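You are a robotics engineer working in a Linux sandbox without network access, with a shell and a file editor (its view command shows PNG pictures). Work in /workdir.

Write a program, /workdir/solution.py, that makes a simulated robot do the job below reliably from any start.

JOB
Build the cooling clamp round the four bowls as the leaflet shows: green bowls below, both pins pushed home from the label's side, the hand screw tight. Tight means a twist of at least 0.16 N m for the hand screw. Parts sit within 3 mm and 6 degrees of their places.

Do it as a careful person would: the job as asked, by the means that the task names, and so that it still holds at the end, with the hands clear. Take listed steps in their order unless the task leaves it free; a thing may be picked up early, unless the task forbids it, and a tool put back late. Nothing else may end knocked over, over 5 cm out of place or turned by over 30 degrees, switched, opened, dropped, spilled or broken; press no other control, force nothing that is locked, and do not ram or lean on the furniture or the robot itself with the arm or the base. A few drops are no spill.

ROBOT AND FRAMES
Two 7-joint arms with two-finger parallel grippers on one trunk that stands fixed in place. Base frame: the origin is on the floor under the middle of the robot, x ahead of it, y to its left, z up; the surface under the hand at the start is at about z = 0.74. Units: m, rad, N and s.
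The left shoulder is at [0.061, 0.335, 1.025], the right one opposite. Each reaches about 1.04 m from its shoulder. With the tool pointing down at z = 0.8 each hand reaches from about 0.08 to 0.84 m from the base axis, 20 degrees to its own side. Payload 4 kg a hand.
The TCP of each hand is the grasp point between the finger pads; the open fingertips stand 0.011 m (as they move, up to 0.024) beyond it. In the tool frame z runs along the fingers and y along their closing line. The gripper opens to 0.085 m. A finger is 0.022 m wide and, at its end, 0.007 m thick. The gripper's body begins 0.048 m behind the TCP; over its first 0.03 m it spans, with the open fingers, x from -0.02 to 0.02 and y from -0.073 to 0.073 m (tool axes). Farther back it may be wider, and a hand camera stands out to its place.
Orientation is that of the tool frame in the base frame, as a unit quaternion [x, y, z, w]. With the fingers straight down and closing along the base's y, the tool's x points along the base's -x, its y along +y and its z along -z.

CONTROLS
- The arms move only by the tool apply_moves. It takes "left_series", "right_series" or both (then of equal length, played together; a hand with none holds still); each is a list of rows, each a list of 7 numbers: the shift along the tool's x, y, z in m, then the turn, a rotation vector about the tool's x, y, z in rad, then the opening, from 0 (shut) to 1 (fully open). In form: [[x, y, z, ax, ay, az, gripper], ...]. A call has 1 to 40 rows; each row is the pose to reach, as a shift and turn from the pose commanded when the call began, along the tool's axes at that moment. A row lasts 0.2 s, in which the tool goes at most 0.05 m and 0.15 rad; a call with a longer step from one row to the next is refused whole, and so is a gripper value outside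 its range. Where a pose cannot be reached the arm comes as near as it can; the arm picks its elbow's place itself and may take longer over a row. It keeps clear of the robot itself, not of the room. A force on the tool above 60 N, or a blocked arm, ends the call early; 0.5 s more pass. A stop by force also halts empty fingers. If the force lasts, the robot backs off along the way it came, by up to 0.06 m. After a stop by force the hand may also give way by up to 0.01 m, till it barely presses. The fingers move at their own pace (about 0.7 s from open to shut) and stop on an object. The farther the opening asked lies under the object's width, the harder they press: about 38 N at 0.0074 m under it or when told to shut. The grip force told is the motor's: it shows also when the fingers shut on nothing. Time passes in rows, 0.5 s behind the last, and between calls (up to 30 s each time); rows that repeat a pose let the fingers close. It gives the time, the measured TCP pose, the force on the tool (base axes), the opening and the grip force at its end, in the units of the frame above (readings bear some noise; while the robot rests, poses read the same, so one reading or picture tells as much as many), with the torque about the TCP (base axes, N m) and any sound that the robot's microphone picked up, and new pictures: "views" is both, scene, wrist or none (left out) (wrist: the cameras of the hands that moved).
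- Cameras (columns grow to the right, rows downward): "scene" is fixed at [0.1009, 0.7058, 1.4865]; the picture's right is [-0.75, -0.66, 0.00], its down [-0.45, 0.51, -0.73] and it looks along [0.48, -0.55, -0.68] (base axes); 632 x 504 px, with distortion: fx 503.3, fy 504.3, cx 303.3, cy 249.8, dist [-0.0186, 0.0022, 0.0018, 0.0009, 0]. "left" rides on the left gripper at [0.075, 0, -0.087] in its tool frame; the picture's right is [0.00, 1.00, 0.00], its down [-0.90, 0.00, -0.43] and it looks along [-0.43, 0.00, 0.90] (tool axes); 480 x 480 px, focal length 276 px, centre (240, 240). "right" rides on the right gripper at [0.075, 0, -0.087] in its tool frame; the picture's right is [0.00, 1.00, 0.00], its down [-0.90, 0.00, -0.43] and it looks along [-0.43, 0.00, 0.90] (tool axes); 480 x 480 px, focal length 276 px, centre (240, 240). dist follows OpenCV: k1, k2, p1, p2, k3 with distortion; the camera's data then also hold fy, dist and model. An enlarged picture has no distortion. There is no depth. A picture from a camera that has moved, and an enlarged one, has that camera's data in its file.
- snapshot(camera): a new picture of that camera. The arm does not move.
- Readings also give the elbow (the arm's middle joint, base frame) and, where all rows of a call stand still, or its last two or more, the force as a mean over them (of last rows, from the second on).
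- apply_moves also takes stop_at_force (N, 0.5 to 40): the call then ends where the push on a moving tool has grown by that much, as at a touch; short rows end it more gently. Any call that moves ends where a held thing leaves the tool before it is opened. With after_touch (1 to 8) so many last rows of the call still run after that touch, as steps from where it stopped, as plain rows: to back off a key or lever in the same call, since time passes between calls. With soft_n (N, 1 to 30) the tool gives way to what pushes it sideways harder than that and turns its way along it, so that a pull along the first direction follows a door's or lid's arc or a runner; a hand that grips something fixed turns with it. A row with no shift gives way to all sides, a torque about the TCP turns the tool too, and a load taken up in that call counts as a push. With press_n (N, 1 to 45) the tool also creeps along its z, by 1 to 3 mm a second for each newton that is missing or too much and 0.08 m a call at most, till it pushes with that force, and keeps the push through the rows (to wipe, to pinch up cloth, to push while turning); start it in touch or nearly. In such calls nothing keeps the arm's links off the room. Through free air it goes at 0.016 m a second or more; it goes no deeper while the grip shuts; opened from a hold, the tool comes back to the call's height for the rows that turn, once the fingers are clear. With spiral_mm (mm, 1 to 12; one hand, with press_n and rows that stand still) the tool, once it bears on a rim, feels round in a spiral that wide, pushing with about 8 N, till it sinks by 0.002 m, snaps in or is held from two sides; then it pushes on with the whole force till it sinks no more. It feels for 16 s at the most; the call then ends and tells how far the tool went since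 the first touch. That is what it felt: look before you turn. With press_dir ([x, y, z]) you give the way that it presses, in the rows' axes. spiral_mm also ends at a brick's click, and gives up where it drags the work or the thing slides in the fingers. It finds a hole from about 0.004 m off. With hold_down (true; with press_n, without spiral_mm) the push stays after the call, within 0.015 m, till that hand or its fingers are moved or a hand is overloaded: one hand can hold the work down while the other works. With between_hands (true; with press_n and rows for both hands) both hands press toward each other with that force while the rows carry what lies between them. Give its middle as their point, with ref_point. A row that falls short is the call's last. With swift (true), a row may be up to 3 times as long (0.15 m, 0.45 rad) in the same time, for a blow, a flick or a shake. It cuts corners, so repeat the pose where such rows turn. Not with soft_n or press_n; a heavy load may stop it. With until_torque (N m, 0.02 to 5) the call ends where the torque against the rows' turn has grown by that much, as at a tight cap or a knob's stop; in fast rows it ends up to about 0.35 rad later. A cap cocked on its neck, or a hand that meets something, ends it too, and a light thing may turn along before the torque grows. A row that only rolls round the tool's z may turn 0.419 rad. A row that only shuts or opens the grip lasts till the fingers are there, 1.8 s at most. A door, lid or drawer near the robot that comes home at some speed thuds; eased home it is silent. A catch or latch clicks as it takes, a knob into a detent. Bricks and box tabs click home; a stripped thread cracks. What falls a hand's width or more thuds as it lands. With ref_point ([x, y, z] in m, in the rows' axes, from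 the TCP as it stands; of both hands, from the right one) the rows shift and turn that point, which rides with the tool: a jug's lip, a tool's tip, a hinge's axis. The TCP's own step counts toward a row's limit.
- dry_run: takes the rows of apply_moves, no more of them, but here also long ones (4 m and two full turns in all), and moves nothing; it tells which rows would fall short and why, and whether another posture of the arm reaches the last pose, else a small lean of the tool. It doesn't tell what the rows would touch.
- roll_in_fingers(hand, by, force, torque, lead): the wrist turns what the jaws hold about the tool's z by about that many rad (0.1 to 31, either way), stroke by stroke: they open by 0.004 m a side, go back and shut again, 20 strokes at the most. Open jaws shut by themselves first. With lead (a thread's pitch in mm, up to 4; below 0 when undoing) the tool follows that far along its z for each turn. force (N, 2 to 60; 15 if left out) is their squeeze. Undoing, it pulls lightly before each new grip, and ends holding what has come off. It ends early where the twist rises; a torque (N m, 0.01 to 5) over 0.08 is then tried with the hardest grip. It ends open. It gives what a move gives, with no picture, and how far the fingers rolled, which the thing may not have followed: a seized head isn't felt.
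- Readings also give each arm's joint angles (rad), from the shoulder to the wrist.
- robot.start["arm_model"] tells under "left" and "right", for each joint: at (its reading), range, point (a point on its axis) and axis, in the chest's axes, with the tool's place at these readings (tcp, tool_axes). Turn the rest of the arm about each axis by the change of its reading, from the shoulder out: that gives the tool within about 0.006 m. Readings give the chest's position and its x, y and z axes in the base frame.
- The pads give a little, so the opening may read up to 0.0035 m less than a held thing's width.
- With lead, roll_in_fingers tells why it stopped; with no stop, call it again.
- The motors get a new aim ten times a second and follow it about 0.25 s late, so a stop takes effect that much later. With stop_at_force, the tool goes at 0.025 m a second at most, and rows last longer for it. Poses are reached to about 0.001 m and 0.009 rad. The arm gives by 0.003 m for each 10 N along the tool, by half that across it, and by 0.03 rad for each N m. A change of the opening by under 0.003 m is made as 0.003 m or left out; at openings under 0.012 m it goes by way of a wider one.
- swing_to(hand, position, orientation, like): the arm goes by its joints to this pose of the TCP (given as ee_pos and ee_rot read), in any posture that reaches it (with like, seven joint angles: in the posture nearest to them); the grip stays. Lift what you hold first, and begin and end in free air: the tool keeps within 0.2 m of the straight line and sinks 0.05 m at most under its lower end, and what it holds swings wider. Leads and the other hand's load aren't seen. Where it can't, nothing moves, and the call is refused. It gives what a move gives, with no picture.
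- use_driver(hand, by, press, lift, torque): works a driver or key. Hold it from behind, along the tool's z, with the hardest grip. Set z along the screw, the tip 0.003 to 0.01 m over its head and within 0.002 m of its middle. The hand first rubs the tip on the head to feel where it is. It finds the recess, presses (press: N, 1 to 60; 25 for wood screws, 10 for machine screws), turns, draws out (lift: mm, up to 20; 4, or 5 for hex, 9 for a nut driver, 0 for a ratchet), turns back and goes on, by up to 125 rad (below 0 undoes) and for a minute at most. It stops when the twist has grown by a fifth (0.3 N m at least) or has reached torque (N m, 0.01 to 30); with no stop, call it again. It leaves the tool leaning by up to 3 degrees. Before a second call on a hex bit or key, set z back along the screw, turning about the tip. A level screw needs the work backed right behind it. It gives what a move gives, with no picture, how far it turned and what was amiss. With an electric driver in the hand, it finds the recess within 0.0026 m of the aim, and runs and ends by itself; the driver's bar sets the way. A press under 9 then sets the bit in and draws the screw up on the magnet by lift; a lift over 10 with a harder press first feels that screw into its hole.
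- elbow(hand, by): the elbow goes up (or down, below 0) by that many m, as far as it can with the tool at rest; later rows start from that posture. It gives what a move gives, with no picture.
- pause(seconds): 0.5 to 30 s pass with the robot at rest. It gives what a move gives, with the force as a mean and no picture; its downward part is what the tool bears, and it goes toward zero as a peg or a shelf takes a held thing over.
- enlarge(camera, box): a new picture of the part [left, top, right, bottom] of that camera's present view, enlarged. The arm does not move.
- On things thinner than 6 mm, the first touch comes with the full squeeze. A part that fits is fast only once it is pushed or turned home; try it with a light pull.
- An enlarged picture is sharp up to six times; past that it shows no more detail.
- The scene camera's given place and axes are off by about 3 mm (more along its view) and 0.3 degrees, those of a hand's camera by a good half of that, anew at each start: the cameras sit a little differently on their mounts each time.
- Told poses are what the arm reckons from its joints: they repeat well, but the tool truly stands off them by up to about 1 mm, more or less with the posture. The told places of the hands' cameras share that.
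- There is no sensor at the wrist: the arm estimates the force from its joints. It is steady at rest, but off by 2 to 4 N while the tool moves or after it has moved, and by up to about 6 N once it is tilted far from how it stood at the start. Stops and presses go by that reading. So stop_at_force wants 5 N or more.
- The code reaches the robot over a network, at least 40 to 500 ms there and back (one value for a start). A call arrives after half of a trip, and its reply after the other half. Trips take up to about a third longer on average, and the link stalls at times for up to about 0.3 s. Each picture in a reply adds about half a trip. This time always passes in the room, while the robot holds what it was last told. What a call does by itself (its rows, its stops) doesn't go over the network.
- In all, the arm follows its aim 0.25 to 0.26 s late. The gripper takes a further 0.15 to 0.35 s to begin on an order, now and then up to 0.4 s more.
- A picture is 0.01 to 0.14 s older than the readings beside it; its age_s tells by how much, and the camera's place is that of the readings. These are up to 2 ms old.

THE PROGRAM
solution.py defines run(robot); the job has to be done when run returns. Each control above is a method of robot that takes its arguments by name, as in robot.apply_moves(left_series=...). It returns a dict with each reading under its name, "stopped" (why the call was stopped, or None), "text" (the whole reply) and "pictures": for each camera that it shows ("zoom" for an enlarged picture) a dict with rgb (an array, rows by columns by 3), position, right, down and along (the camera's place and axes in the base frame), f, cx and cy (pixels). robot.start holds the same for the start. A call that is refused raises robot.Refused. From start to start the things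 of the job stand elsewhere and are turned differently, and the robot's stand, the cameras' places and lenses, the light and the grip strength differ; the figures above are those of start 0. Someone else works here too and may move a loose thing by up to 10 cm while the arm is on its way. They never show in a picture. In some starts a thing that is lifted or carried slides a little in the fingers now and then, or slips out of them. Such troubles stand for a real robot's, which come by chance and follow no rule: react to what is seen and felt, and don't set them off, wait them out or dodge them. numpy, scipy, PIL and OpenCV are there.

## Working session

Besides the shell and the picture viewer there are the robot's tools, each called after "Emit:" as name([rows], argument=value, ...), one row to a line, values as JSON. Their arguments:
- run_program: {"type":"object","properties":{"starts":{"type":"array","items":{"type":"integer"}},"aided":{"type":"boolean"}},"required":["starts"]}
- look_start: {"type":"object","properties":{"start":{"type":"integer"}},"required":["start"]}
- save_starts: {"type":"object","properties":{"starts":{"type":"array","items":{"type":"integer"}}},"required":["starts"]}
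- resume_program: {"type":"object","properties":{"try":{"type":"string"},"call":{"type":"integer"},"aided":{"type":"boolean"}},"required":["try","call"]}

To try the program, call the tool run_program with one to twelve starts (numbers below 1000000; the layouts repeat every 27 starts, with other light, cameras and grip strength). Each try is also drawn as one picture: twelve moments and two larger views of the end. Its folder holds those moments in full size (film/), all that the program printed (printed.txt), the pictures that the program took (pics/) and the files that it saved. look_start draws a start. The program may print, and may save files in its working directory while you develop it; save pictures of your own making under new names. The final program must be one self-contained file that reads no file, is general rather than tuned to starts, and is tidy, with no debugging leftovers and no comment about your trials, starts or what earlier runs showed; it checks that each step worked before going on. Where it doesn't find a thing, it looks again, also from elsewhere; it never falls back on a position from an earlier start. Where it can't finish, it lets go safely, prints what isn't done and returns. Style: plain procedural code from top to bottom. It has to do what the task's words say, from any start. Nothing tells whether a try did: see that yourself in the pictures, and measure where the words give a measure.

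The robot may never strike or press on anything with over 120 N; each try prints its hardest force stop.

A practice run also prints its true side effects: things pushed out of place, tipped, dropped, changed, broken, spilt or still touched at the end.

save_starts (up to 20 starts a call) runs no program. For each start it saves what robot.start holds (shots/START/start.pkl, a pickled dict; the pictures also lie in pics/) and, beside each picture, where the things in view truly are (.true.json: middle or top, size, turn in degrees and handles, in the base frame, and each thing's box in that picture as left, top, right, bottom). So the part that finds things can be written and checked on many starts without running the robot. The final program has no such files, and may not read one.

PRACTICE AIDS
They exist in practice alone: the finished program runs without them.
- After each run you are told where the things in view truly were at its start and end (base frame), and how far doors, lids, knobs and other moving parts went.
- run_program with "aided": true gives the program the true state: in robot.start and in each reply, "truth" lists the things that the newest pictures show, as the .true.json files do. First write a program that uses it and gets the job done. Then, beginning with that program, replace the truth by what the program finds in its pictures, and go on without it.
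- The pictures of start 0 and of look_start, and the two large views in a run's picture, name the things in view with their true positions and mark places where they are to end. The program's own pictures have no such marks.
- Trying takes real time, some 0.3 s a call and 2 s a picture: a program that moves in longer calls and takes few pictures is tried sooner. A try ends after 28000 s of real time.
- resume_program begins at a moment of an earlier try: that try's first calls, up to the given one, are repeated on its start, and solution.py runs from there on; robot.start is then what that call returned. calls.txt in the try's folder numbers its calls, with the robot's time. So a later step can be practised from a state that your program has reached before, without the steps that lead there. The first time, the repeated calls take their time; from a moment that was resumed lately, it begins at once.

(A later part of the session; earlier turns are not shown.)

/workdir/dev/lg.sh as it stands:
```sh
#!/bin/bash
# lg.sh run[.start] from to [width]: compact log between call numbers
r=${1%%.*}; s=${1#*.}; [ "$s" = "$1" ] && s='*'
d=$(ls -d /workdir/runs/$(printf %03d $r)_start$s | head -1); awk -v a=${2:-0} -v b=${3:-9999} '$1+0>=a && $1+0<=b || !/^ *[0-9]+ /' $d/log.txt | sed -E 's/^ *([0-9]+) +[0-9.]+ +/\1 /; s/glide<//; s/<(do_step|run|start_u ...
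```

```bash
cd /workdir; n=$(grep -m1 "===== rod 2" runs/021_start15/log.txt | awk '{print $1}'); dev/lg.sh 21.15 $((n+6)) $((n+75)) 200 | grep -v "travel<park\|take_stock\|settle<fetch" | sed -E 's/J\[[^]]*\]//' | cut -c1-190 | head -52
```

```text
55 R travel<fetch 22 [732.1 -193.9 932.4] yaw 0 F [0.8 0.6 1.2] gap 25.5/0  
57 R travel<fetch 6 [742.3 -148.2 902.6] yaw 0 F [0.7 0.3 1.2] gap 25.5/0  
58 fit rod measure<fetch<build_in v [30] sup 0.70 moved [-0.3 -1.9 -1.8] 0.1deg tilt 0.4 err [-0.7 -0.6 0.2] truth [735 -150 789] y-90 t0
58 fit rod measure<fetch<build_in v [29, 30] sup 0.75 moved [0 0 -0.3] 0.1deg tilt 0.2 err [-0.6 -0.6 -0.1] truth [735 -150 789] y-90 t0
59 R fetch<build_in 4 [720.2 -150.4 856.8] yaw 0 F [0.4 -1.4 1.5] gap 25.5/0  
62 R fetch<build_in 10 [734.2 -150.8 819.2] yaw -0 F [0.2 -0.4 0.5] gap 25.5/0  
63 R set_gap<fetch<build_in 4 [734.7 -150.7 819.7] yaw -0 F [0.2 0 1.7] gap 10.1/36  
64 R lift<build_in 7 [734.7 -151 859.4] yaw -0 F [-1.2 -0.4 0.6] gap 10.1/36  
66 R travel<hover 17 [596.5 124.9 867.8] yaw -10 F [0.4 -6.5 3.5] gap 10.9/36  
67 fit base update_base<hover v [31] sup 0.92 moved [-0.2 0.5 0.2] 0.1deg err [-0.2 -0.1 0.1] truth [545 80 815] y-90 t0
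68 fit rod fit_load<measure_load<hover v [32] sup 0.54 moved [-0.7 0 -0.1] 0.3deg tilt 1.5 err [-3.2 3.2 17] truth [599 121 820] y-99 t9
70 L travel<go_to_see 23 [585.7 275.4 976.9] yaw 20 F [-1.2 1 0] gap 85.1/0  
71 fit base look_from_side<measure_load<hover v [33] sup 0.91 moved [-0.9 -1 -0.3] 0.1deg err [-1.1 -1.1 -0.3] truth [545 80 815] y-90 t0
72 fit rod fit_load<measure_load<hover v [34] sup 0.15 moved [-0.1 0 0] err [-7.1 1.4 17.1] truth [602 129 820] y-107 t15
72 fit rod fit_load<measure_load<hover v [34] sup 0.40 moved [1.6 -0.1 -5.5] 1.1deg tilt 1.1 err [-4.8 1.2 11.6] truth [602 129 820] y-107 t15
72 fit rod fit_load<measure_load<hover v [34] sup 0.67 moved [13.4 -2.3 -1.3] 14.7deg tilt 14.8 err [-3.1 0.7 14.6] truth [602 129 820] y-107 t15
72 fit rod fit_load<measure_load<hover v [34] sup 0.73 moved [18 -3.1 -15.8] 20.5deg tilt 20.5 err [-2 0.5 -1] truth [602 129 820] y-107 t15
73 fit rod fit_load<measure_load<hover v [35] sup 0.61 moved [-0.7 0.3 -0] 0.6deg tilt 0.5 err [-7.5 1.5 17.1] truth [602 129 820] y-107 t15
73 fit rod fit_load<measure_load<hover v [35] sup 0.71 moved [3.5 -0.7 1.3] 1.1deg tilt 1.2 err [-4.3 0.8 18.5] truth [602 129 820] y-107 t15
73 fit rod fit_load<measure_load<hover v [35] sup 0.83 moved [8.5 -1.7 -5.1] 1.9deg tilt 1.9 err [2.7 -0.6 12] truth [602 129 820] y-107 t15
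73 fit rod fit_load<measure_load<hover v [35] sup 0.78 moved [23.1 -4.4 -3.7] 3.6deg tilt 3.7 err [13.7 -2.6 13.3] truth [602 129 820] y-107 t15
76 R travel<hover 17 [589 124 872.7] yaw 50 F [0.2 0.3 -0.3] gap 10.1/36  
77 fit base update_base<hover v [36] sup 0.93 moved [0.7 -0.2 -0.5] 0.2deg err [0.4 -0.3 -0.4] truth [545 80 815] y-90 t0
78 fit rod fit_load<measure_load<hover v [37] sup 0.93 moved [-0.3 -0.6 0.1] 0.6deg tilt 0.5 err [1.2 0.5 12.2] truth [595 131 825] y-47 t17
79 R settle<thread_on 2 [589.6 123.4 869.6] yaw 50 F [0.2 -1.4 5.7] gap 10.1/36  
80 R settle<thread_on 2 [589.1 124.2 869.7] yaw 50 F [-1.2 -2.1 10.1] gap 10.1/36  
81 fit rod fit_load<measure_load<thread_on v [38] sup 0.96 moved [0.3 0.4 0.1] 0.2deg tilt 0.4 err [1.2 1 11.4] truth [596 131 823] y-47 t18
82 R settle<thread_on 2 [590 124.3 869.1] yaw 50 F [-1.9 -4.5 16.6] gap 10.1/36  
83 R settle<thread_on 2 [587.4 121.7 848.2] yaw 50 F [1.4 -0.4 -0.1] gap 9.5/36  
84 R lower<thread_on 9 [589.3 124.5 834] yaw 50 F [2.6 1.1 4] gap 9.5/35  
85 R set_gap<let_go<thread_on 4 [589.3 124.6 833.7] yaw 50 F [1.9 0.8 0.8] gap 23.4/0  
86 R let_go<thread_on 6 [589 124.5 872] yaw 50 F [0.8 -1 0.1] gap 23.4/0  
88 R travel<go_to_see 6 [590.3 125.6 927.2] yaw 45 F [1.7 -0.3 0.2] gap 85.1/0  
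89 fit base update_base<inspect<build_in v [39] sup 0.98 moved [-0.2 -0.1 0.1] err [0.2 -0.5 -0.3] truth [545 80 815] y-90 t0
90 fit rod measure<inspect<build_in v [40] sup 0.05 moved [0.2 -0.2 -0] err [-73.3 -17.9 42.2] truth [670 149 757] y-30 t90
90 PRINT Trying again: the rod does not show at its place.
91 R travel<go_to_lookout 25 [568.6 67.3 1037.6] yaw -75 F [1.3 -0.2 -0.1] gap 85.1/0  
92 R travel<go_to_lookout 5 [564.3 59.5 1052.5] yaw -90 F [0.3 -0.2 -0.4] gap 85.1/0  
98 R travel<go_to_see 13 [634.8 108.8 900.5] yaw -135 F [0.6 -0.2 1.2] gap 85.1/0  
99 fit rod measure<survey<search<build_in v [45] sup 0.91 moved [-3.2 -1.6 4.3] 3.5deg tilt 85.5 err [2.1 -0.3 -4.9] truth [670 149 757] y-30 t90
99 fit rod measure<survey<search<build_in v [45] sup 0.93 moved [-0.2 0 -0.6] 2.0deg tilt 83.4 err [2.1 -0.2 -4.1] truth [670 149 757] y-30 t90
101 R travel<go_to_see 25 [648.4 139.4 914.4] yaw -5 F [0.5 -1.3 0.6] gap 85.1/0  
102 R travel<go_to_see 6 [651.2 143 916.6] yaw 15 F [0.8 0.1 0.9] gap 85.1/0  
103 fit rod measure<survey<search<build_in v [45, 46] sup 0.70 moved [-0.2 0.6 3.3] 2.5deg tilt 81.1 err [2.3 0.4 0.7] truth [670 149 757] y-30 t90
103 fit rod measure<survey<search<build_in v [45, 46] sup 0.70 moved [-0.1 0 0] 0.1deg tilt 81 err [2.3 0.4 0.8] truth [670 149 757] y-30 t90
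106 L travel<fetch 18 [617.7 143.3 893.5] yaw 62 F [0.5 0.2 -1.3] gap 25.9/0  
108 L travel<fetch 6 [662.1 132 865.2] yaw 62 F [0.6 -1.6 -1.4] gap 25.9/0  
109 fit rod measure<fetch<build_in v [48] sup 0.70 moved [1 3.2 -0.7] 1.2deg tilt 81 err [2.6 4 0.1] truth [670 149 757] y-30 t90
109 fit rod measure<fetch<build_in v [47, 48] sup 0.78 moved [-0.3 -1.5 1.6] 1.8deg tilt 82.1 err [1.5 2.8 1] truth [670 149 757] y-30 t90
110 L fetch<build_in 4 [650.7 115.3 820.5] yaw 60 F [1.8 -1.7 -0.1] gap 25.9/0  
113 L fetch<build_in 10 [657.8 130.3 785.6] yaw 59 F [1.5 -1.2 -1.5] gap 25.9/0  !! ['stops so far: 1, the hardest at 60 N', 'stopped in row 10 (left hand): the force on the tool passed its 
114 L set_gap<fetch<build_in 4 [658.1 130.5 786.2] yaw 59 F [1.4 -1.7 -1.9] gap 25.9/0  !! ['stops so far: 1, the hardest at 60 N']
```

```bash
cd /workdir; python3 dev/views.py 21.15:34 21.15:35 21.15:45 21.15:46 21.15:47 21.15:48 21.10:130 21.10:131 k=0.7 cols=4
```

```text
(no output)
```

View /tmp/a.png

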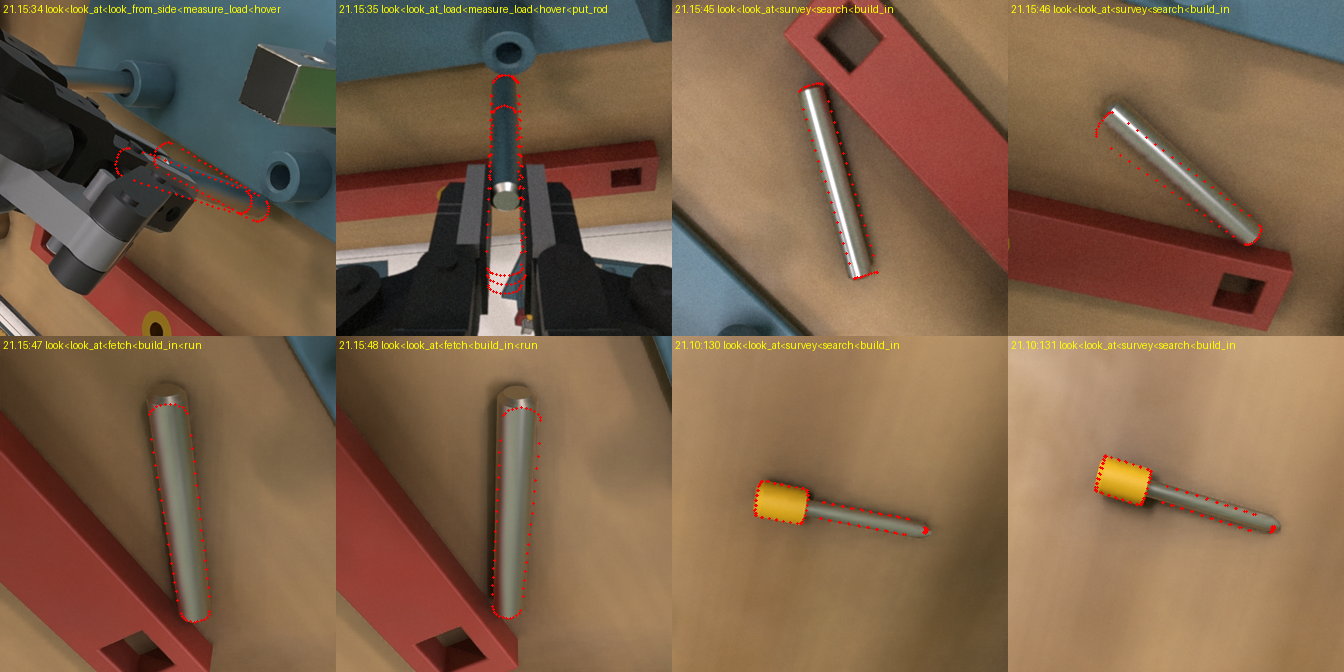

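```bash
cd /workdir; f(){ dev/lg.sh $1 $2 $3 260 | grep -E "INJECT|PRINT|dry|measure<fetch.*[0-9], |set_gap<fetch|^[0-9]+ . fetch<build_in [0-9]+ .*!!|travel<(hover|set_down)|=====" | sed -E 's/J\[[^]]*\]//; s/hand would fall short//; s/<build_in//; s/measure<fetch//; s/; (no clear|another|it |with ).*//; s/F \[[^]]*\]//' | cut -c1-135; }; f 21.1 20 460 | uniq -f1 | head -44; echo; f 21.2 50 130 | head -16
```

```text
20 ===== rod 1
28 fit rod  v [19, 20] sup 0.79 moved [-0.3 -0.1 1] 0.1deg tilt 0.4 err [-1 -0 0.5] truth [735 -95 789] y-90 t0
33 R set_gap<fetch 4 [733.6 -94.7 820.1] yaw -0  gap 9.9/29  
35 INJECT drop .3
38 PRINT Trying again: the rod has slipped out of the fingers.
55 PRINT Trying again: no hand gets there.
67 dry ['right : row 5, 6, 7 (row 5: joint 7 at its end (1 is at the shoulder); short by 0.009 m and 2.269 rad
73 fit rod  v [37, 38] sup 0.88 moved [0.9 1.3 -1.7] 1.4deg tilt 93.5 err [0.1 -1.2 0.2] truth [674 -56 757] y-116 t90
77 L fetch 10 [640 -40.6 800.5] yaw 154  gap 25.5/0  !! ["stopped in row 5 (left hand): the force on the tool changed by as much as was
78 L set_gap<fetch 4 [640.1 -40.5 800.5] yaw 154  gap 25.5/0  
79 PRINT Trying again: the fingers did not get hold of the rod.
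90 fit rod  v [41, 42] sup 0.85 moved [-0.6 -0.9 0.8] 1.1deg tilt 94.3 err [-0.8 0.1 -0.2] truth [674 -56 757] y-116 t90
94 R fetch 10 [636.9 -37.4 804.6] yaw -205  gap 26/0  !! ["stopped in row 3 (right hand): the force on the tool changed by as much as w
95 R set_gap<fetch 4 [636.8 -37.3 805.1] yaw -205  gap 26/0  
96 PRINT Trying again: the fingers did not get hold of the rod.
106 fit rod  v [45, 46] sup 0.88 moved [0.1 -0 1] 0.6deg tilt 95 err [-0.9 -0.3 0] truth [674 -56 757] y-116 t90
110 R fetch 10 [637.6 -39 804.5] yaw -205  gap 25.5/0  !! ["stopped in row 4 (right hand): the force on the tool changed by as much as 
111 R set_gap<fetch 4 [637.4 -39 804.5] yaw -205  gap 25.5/0  
112 PRINT Trying again: the fingers did not get hold of the rod.
122 fit rod  v [49, 50] sup 0.82 moved [0.1 0.1 1.5] 0.9deg tilt 95.8 err [0.1 -0.3 1.2] truth [673 -56 757] y-116 t90
127 R set_gap<fetch 4 [648.5 -44.4 782.4] yaw -205  gap 9.6/30  
130 R travel<hover 25 [601.9 13.4 888.4] yaw -94  gap 9.6/30  
131 R travel<hover 15 [579.2 41.9 867.4] yaw -40  gap 9.6/30  
139 PRINT Trying again: the rod has slipped out of the fingers.
148 PRINT Trying again: no hand gets there.
158 fit rod  v [64, 65] sup 0.71 moved [-0.2 -0.1 0.6] 0.2deg tilt 0.3 err [-0.7 -0.1 -0.1] truth [735 -150 789] y-90 t0
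163 R set_gap<fetch 4 [733.5 -149.8 819.4] yaw 0  gap 9.9/29  
166 R travel<hover 13 [593.5 26.1 868.1] yaw 30  gap 9.9/29  
178 ===== result rod 1 True
178 ===== rod 2
187 fit rod  v [74, 75] sup 0.67 moved [-0 -0.1 0.4] tilt 0.3 err [-0.6 -0.2 0.1] truth [735 -205 789] y-90 t0
192 R set_gap<fetch 4 [734.4 -205.2 819.8] yaw -0  gap 9.9/29  
195 R travel<hover 19 [595.7 127.6 869.4] yaw -11  gap 9.9/30  
209 ===== result rod 2 True
209 ===== rod 3
218 fit rod  v [84, 85] sup 0.68 moved [0.1 -0 -0] tilt 0.3 err [-0.5 0 -0.5] truth [735 -260 789] y-90 t0
223 R set_gap<fetch 4 [733.7 -260.3 818.4] yaw -0  gap 9.9/30  
225 INJECT drop .6
228 PRINT Trying again: the rod has slipped out of the fingers.
246 fit rod  v [92, 93] sup 0.79 moved [0.8 0.9 0.1] 0.7deg tilt 99 err [-0.1 -0.7 -1.2] truth [639 4 762] y-121 t99
251 R set_gap<fetch 4 [649.2 -4.7 780.4] yaw -38  gap 9.9/30  
254 R travel<set_down 19 [631.8 -313.1 807.2] yaw -8  gap 9.9/30  
288 fit rod  v [110, 111] sup 0.89 moved [-0.7 0 1.5] 0.3deg tilt 91.7 err [-0.1 0.5 -0.9] truth [619 -313 757] y-98 t90
293 R set_gap<fetch 4 [589.4 -308.3 778.8] yaw -188  gap 9.6/30  

51 ===== result rod 1 True
51 ===== rod 2
59 fit rod  v [29, 30] sup 0.74 moved [0.2 0 -0.2] 0.1deg tilt 0.3 err [-0.1 0.3 -0.6] truth [735 -150 789] y-90 t0
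64 R set_gap<fetch 4 [734.9 -149.4 818.8] yaw 0  gap 9.9/31  
66 INJECT drop .5
69 PRINT Trying again: the rod has slipped out of the fingers.
95 PRINT Trying again: no hand gets there.
108 PRINT Trying again: no hand gets at the rod.
120 PRINT Trying again: no hand gets at the rod.
```

```bash
cd /workdir; n=$(grep -m1 "===== pin 1" runs/021_start12/log.txt | awk '{print $1}'); dev/lg.sh 21.12 $n 700 220 | grep -E "PRINT|=====|^[0-9]+ . (start_pin|put_pin|press_pin|hold_clamp [0-9]+ )|measure<inspect.*sup (0.[7-9]|1)|update_base<(start_pin|inspect)|roll|turn_knob<" | grep -v "hold_clamp 7" | sed -E 's/J\[[^]]*\]//; s/<build_in//; s/moved \[[^]]*\] *([0-9.]+deg)?//; s/ v \[[0-9]+\]//; s/\(right hand\)|\(left hand\)//' | cut -c1-150 | head -64
```

```text
425 fit yoke measure<inspect sup 0.95  tilt 0.2 err [0.3 0.8 -0.1] truth [544 80 851] y-90 t0
425 ===== result yoke True
425 ===== pin 1
454 L hold_clamp 8 [544.7 90 859.6] yaw 90 F [0.4 0.8 13.9] gap 32/26  
458 fit base update_base<start_pin sup 0.91  err [0.1 -0.1 -0.6] truth [545 80 815] y-90 t0
461 R start_pin 9 [470.2 -22.8 874.3] yaw 0 F [-2.3 -1.2 -1.8] gap 12.8/26  !! ["stopped in row 7 : the force on the tool changed by as much as was as
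462 fit base update_base<start_pin sup 0.90 err [0.2 -0.5 -0.6] truth [545 80 815] y-90 t0
463 R put_pin 19 [515.7 -21.9 872.3] yaw 1 F [-13.9 -2.5 -0.5] gap 12.8/26  
473 fit base update_base<inspect sup 0.83  err [-0.9 -0.2 -0.9] truth [551 80 815] y-88 t0
474 fit pin measure<inspect sup 0.90  tilt 90.4 err [-1.1 -0.5 -0.4] truth [552 -21 862] y-89 t1
474 fit pin measure<inspect sup 0.90  tilt 90.6 err [-1.1 -0.5 -0.2] truth [552 -21 862] y-89 t1
474 PRINT The pin is not quite in its place.
484 R press_pin 13 [514.3 -22.9 878.4] yaw 3 F [-23.8 -4.2 3.5] gap 0/16  
487 R press_pin 8 [503.9 -25.9 920.6] yaw 3 F [-1.7 -0.7 -0.8] gap 0/19  
495 fit base update_base<inspect sup 0.82  err [-1.2 -0.8 -0.9] truth [557 81 815] y-85 t0
496 fit pin measure<inspect sup 0.89  tilt 90.9 err [-0.3 -0.4 0.7] truth [564 -21 862] y-87 t4
496 fit pin measure<inspect sup 0.94  tilt 91.1 err [-0.4 -0.4 1] truth [564 -21 862] y-87 t4
496 ===== result pin 1 True
496 ===== pin 2
554 R hold_clamp 8 [557.8 71.1 865.9] yaw -85 F [-4.4 -4.2 17] gap 32/26  
558 fit base update_base<start_pin sup 0.97  err [0.9 0.4 0.1] truth [557 81 815] y-85 t0
560 L start_pin 9 [479.6 176.9 881.1] yaw 5 F [0.5 0.3 -1.1] gap 12.8/26  !! ["stopped in row 8 : the force on the tool changed by as much as was aske
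561 fit base update_base<start_pin sup 0.96  err [0.9 0.3 0] truth [557 81 815] y-85 t0
562 L put_pin 18 [519.5 180.3 880.2] yaw 5 F [-14.6 1.5 0.7] gap 12.8/26  
572 fit base update_base<inspect sup 0.87  err [0.5 0.4 -0.2] truth [562 82 815] y-87 t0
573 fit pin measure<inspect sup 0.96  tilt 90.8 err [0.3 0.3 1.2] truth [551 183 862] y-85 t2
573 PRINT The pin is not quite in its place.
583 L press_pin 14 [520.6 183.6 877.9] yaw 3 F [-16.4 2.9 2.1] gap 0/16  
585 L press_pin 8 [512.7 183.4 921.6] yaw 3 F [0.3 0.5 -0.5] gap 0/22  
593 fit base update_base<inspect sup 0.23  err [-10.7 2.9 -0.1] truth [572 82 815] y-91 t0
593 fit base update_base<inspect sup 0.70  err [0.5 0.8 -0.3] truth [572 82 815] y-91 t0
594 fit pin measure<inspect sup 0.84  tilt 91.1 err [-0.4 0.4 0.7] truth [571 184 862] y-89 t3
594 fit pin measure<inspect sup 0.84  tilt 91.1 err [-0.4 0.4 0.7] truth [571 184 862] y-89 t3
594 PRINT The pin is not quite in its place.
603 L press_pin 13 [537.9 186.8 878.4] yaw -2 F [-17.3 3.8 1.9] gap 0/16  
605 L press_pin 7 [530.4 187.4 920.9] yaw -2 F [0.6 0.9 -0.8] gap 0/21  
613 fit base update_base<inspect sup 0.21  err [-4.1 3.6 -0.1] truth [581 83 815] y-95 t0
613 fit base update_base<inspect sup 0.71  err [0.5 0.5 -0.3] truth [581 83 815] y-95 t0
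614 fit pin measure<inspect sup 0.87  tilt 91.4 err [-0.1 -0 0.8] truth [588 185 862] y-91 t4
614 fit pin measure<inspect sup 0.89  tilt 91.4 err [-0.1 -0 0.9] truth [588 185 862] y-91 t4
614 ===== result pin 2 True
614 ===== hand screw
653 fit base update_base<inspect sup 1.00 err [-0.6 -0.6 -0.3] truth [581 83 815] y-95 t0
654 fit screw measure<inspect sup 1.00  err [-0.1 -0.2 -1.4] truth [581 83 866] y119 t0
654 ===== result hand screw True
658 fit base update_base<turn_knob<tighten_screw sup 0.98  err [-0.1 0.2 0.1] truth [581 83 815] y-95 t0
661 L turn_knob<tighten_screw 6 [580.4 83.1 894.3] yaw 85 F [0 0.5 0.9] gap 60/0  
664 L turn_knob<tighten_screw 0 [581.4 83.6 891] yaw -34 F [0.5 1.1 0] gap 58/0  !! ['fingers rolled: 14.661', 'strokes: 6']
665 L turn_knob<tighten_screw 0 [581.3 82.5 888.6] yaw -35 F [-0.1 1 -0.4] gap 58/0  !! ['fingers rolled: 12.566', 'strokes: 5']
666 L turn_knob<tighten_screw 0 [581.4 83.6 885.4] yaw 145 F [0.5 0.8 -0.3] gap 58/0  !! ['fingers rolled: 10.105', 'strokes: 6', 'stopped: the twist 
667 L set_gap<turn_knob<tighten_screw 4 [581.4 83.6 885.4] yaw 145 F [0.5 0.8 -0.3] gap 62/0  
668 L turn_knob<tighten_screw 7 [581.5 83.3 935.9] yaw 145 F [0.1 1.1 -1.2] gap 62/0  
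671 fit base update_base<inspect<tighten_screw sup 1.00 err [-0.8 0.2 0.2] truth [581 83 815] y-95 t0
672 fit screw measure<inspect<tighten_screw sup 1.00  err [-0.5 0.2 -0.9] truth [581 83 857] y121 t0
673 PRINT The clamp is built and the hand screw is tight.
```

```bash
cd /workdir; n=$(grep -m1 "===== pin 1" runs/021_start8/log.txt | awk '{print $1}'); dev/lg.sh 21.8 $n 900 260 | grep -E "PRINT|=====|^[0-9]+ . (start_pin|put_pin|press_pin|feel_for|hold_clamp 8 )|measure<(inspect|survey).*sup (0.[7-9]|1)|fit_load<start_pin" | sed -E 's/J\[[^]]*\]//; s/<build_in//; s/moved \[[^]]*\] *([0-9.]+deg)?//; s/ v \[[0-9, ]+\]//; s/\(right hand\)|\(left hand\)//; s/the force on the tool changed.*/force/; s/tilt [0-9.]+//; s/.stops so far[^,]*, the hardest at 60 N.,? ?//' | cut -c1-140 | uniq -w 22 | head -50
```

```text
476 fit yoke measure<inspect sup 0.93   err [0.4 1.2 1.1] truth [545 179 851] y-90 t0
476 ===== result yoke True
476 ===== pin 1
491 PRINT Trying again: the pin has slipped out of the fingers.
497 fit pin measure<survey<search sup 0.89   err [-0.5 0.7 0.3] truth [516 -5 767] y-92 t0
500 fit pin measure<survey<search sup 0.85   err [-0.6 1.7 1.2] truth [516 -5 767] y-92 t0
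525 L hold_clamp 8 [544.7 190.9 869.2] yaw 90 F [-1.7 2.5 27] gap 32/33  
527 fit pin fit_load<start_pin sup 0.89   err [-0.2 -0.1 0.2] truth [493 79 863] y-90 t0
531 R start_pin 8 [474.5 79.2 876.5] yaw -1 F [-1.1 -0.9 -0.9] gap 12.8/31  !! ["stopped in row 8 : force
533 R put_pin 17 [514.4 79.8 875.9] yaw -1 F [-15 -4 2.3] gap 12.8/32  
543 fit pin measure<inspect sup 0.89   err [0.1 0.3 -0.3] truth [551 79 862] y-91 t1
543 ===== result pin 1 True
543 ===== pin 2
570 fit pin measure<survey<search sup 0.91   err [-0.3 -0.1 0.4] truth [629 -60 757] y-90 t4
573 fit pin measure<survey<search sup 0.71   err [0.3 1.1 3.8] truth [629 -60 757] y-90 t4
600 R hold_clamp 8 [549.9 170.3 870.1] yaw -89 F [-4.7 -6.1 23.8] gap 32/32  
603 fit pin fit_load<start_pin sup 0.98   err [1 0.3 -0.2] truth [495 281 863] y-88 t0
607 L start_pin 8 [476.2 280.7 880.8] yaw 1 F [-2.3 -0.5 1] gap 12.8/32  !! ["stopped in row 6 : force
609 L put_pin 18 [517.1 282.6 879.1] yaw 2 F [-16.7 -1.3 2.9] gap 12.8/32  
620 fit pin measure<inspect sup 0.96   err [0.4 0.5 3.3] truth [549 283 861] y-88 t4
620 PRINT The pin is not quite in its place.
630 L press_pin 15 [519.9 288.1 880.3] yaw -1 F [-19.3 3.2 7.5] gap 0/21  
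632 L press_pin 8 [512.3 286.8 923.7] yaw -1 F [0.9 -0.3 0.2] gap 0/17  
654 PRINT Trying again: the pin does not show at its place.
663 fit pin measure<survey<search sup 0.74   err [-1.3 0.9 -9.3] truth [569 284 862] y-92 t1
666 fit pin measure<survey<search sup 0.74   err [-0.8 0.9 -4.9] truth [569 284 862] y-92 t1
678 PRINT Trying again: the pin has slipped out of the fingers.
685 fit pin measure<survey<search sup 0.70   err [-48.2 3.6 -4] truth [564 285 863] y-92 t1
702 fit pin measure<survey<search sup 0.87   err [-0.4 -1.1 3.3] truth [564 285 863] y-92 t1
705 fit pin measure<survey<search sup 0.83   err [0.4 1.1 -1] truth [564 285 863] y-92 t1
714 L press_pin 15 [535.8 292.3 877.5] yaw -5 F [-18.9 5.1 4.7] gap 0/22  
717 L press_pin 8 [527.7 292.4 922.2] yaw -5 F [0.9 -0.4 -0.5] gap 0/26  
742 PRINT Trying again: the pin does not show at its place.
751 fit pin measure<survey<search sup 0.79   err [-1.5 1.3 -6.2] truth [585 285 862] y-94 t1
754 fit pin measure<survey<search sup 0.71   err [-1.4 1 -4.4] truth [585 285 862] y-94 t1
766 PRINT Trying again: the pin has slipped out of the fingers.
773 fit pin measure<survey<search sup 0.88   err [0.1 -0.2 2.6] truth [581 286 863] y-94 t2
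776 fit pin measure<survey<search sup 0.90   err [0.1 -0.1 2] truth [581 286 863] y-94 t2
785 L press_pin 15 [553.9 295.7 877.1] yaw -8 F [-18.2 6 2.5] gap 0/22  
787 L press_pin 8 [546.1 294.9 921.2] yaw -9 F [1.3 -0.9 1.1] gap 0/26  
808 PRINT Trying again: the pin does not show at its place.
817 fit pin measure<survey<search sup 0.81   err [-0.6 1.3 -1.3] truth [602 284 862] y-98 t1
820 fit pin measure<survey<search sup 0.82   err [-0.1 0.8 -0.2] truth [602 284 862] y-98 t1
829 L press_pin 13 [568.9 297.3 878.9] yaw -12 F [-17.5 7.6 5] gap 0/22  
832 L press_pin 7 [560.6 298.2 922.2] yaw -12 F [0.9 -1.3 -0.3] gap 0/25  
842 fit pin measure<inspect sup 0.89   err [0.5 0.3 1.1] truth [616 283 862] y-102 t2
842 PRINT The pin is not quite in its place.
852 L press_pin 13 [570.2 297.3 880.2] yaw -15 F [1.1 -0.4 0.7] gap 0/25  !! ['stopped in row 8 : the force on the tool passed its limit at 
853 L press_pin 7 [559.2 299.9 920.4] yaw -15 F [1.5 -0.4 1] gap 0/25  !! []
860 fit pin measure<inspect sup 0.94   err [0 0.4 2.8] truth [622 281 862] y-102 t2
```

```bash
cd /workdir && ls && ls dev dev/src && wc dev/src/*.py && cat dev/build.sh
```

```text
__pycache__
dev
mont.py
pics
runs
shots
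solution.py
start0
summ.py
dev:
build.sh
debug.py
ed.py
ex_head.py
feas.py
geo.py
inject.py
lg.sh
lib.py
mock.py
resume.py
show.py
src
src_v1
src_v2
st.py
views.py

dev/src:
a_core.py
b_models.py
c_find.py
d_motion.py
e_stock.py
f_steps.py
  269  1502 11746 dev/src/a_core.py
  147   812  6409 dev/src/b_models.py
   64   477  3731 dev/src/c_find.py
  299  1643 13580 dev/src/d_motion.py
  265  1626 12642 dev/src/e_stock.py
  626  3530 29209 dev/src/f_steps.py
 1670  9590 77317 total
#!/bin/bash
cd /workdir; if [ "$1" = final ]; then cat dev/src/*.py > solution.py; else cat dev/src/*.py dev/debug.py $1 > solution.py; fi; python3 -m py_compile solution.py && echo built $(wc -l < solution.py)
```

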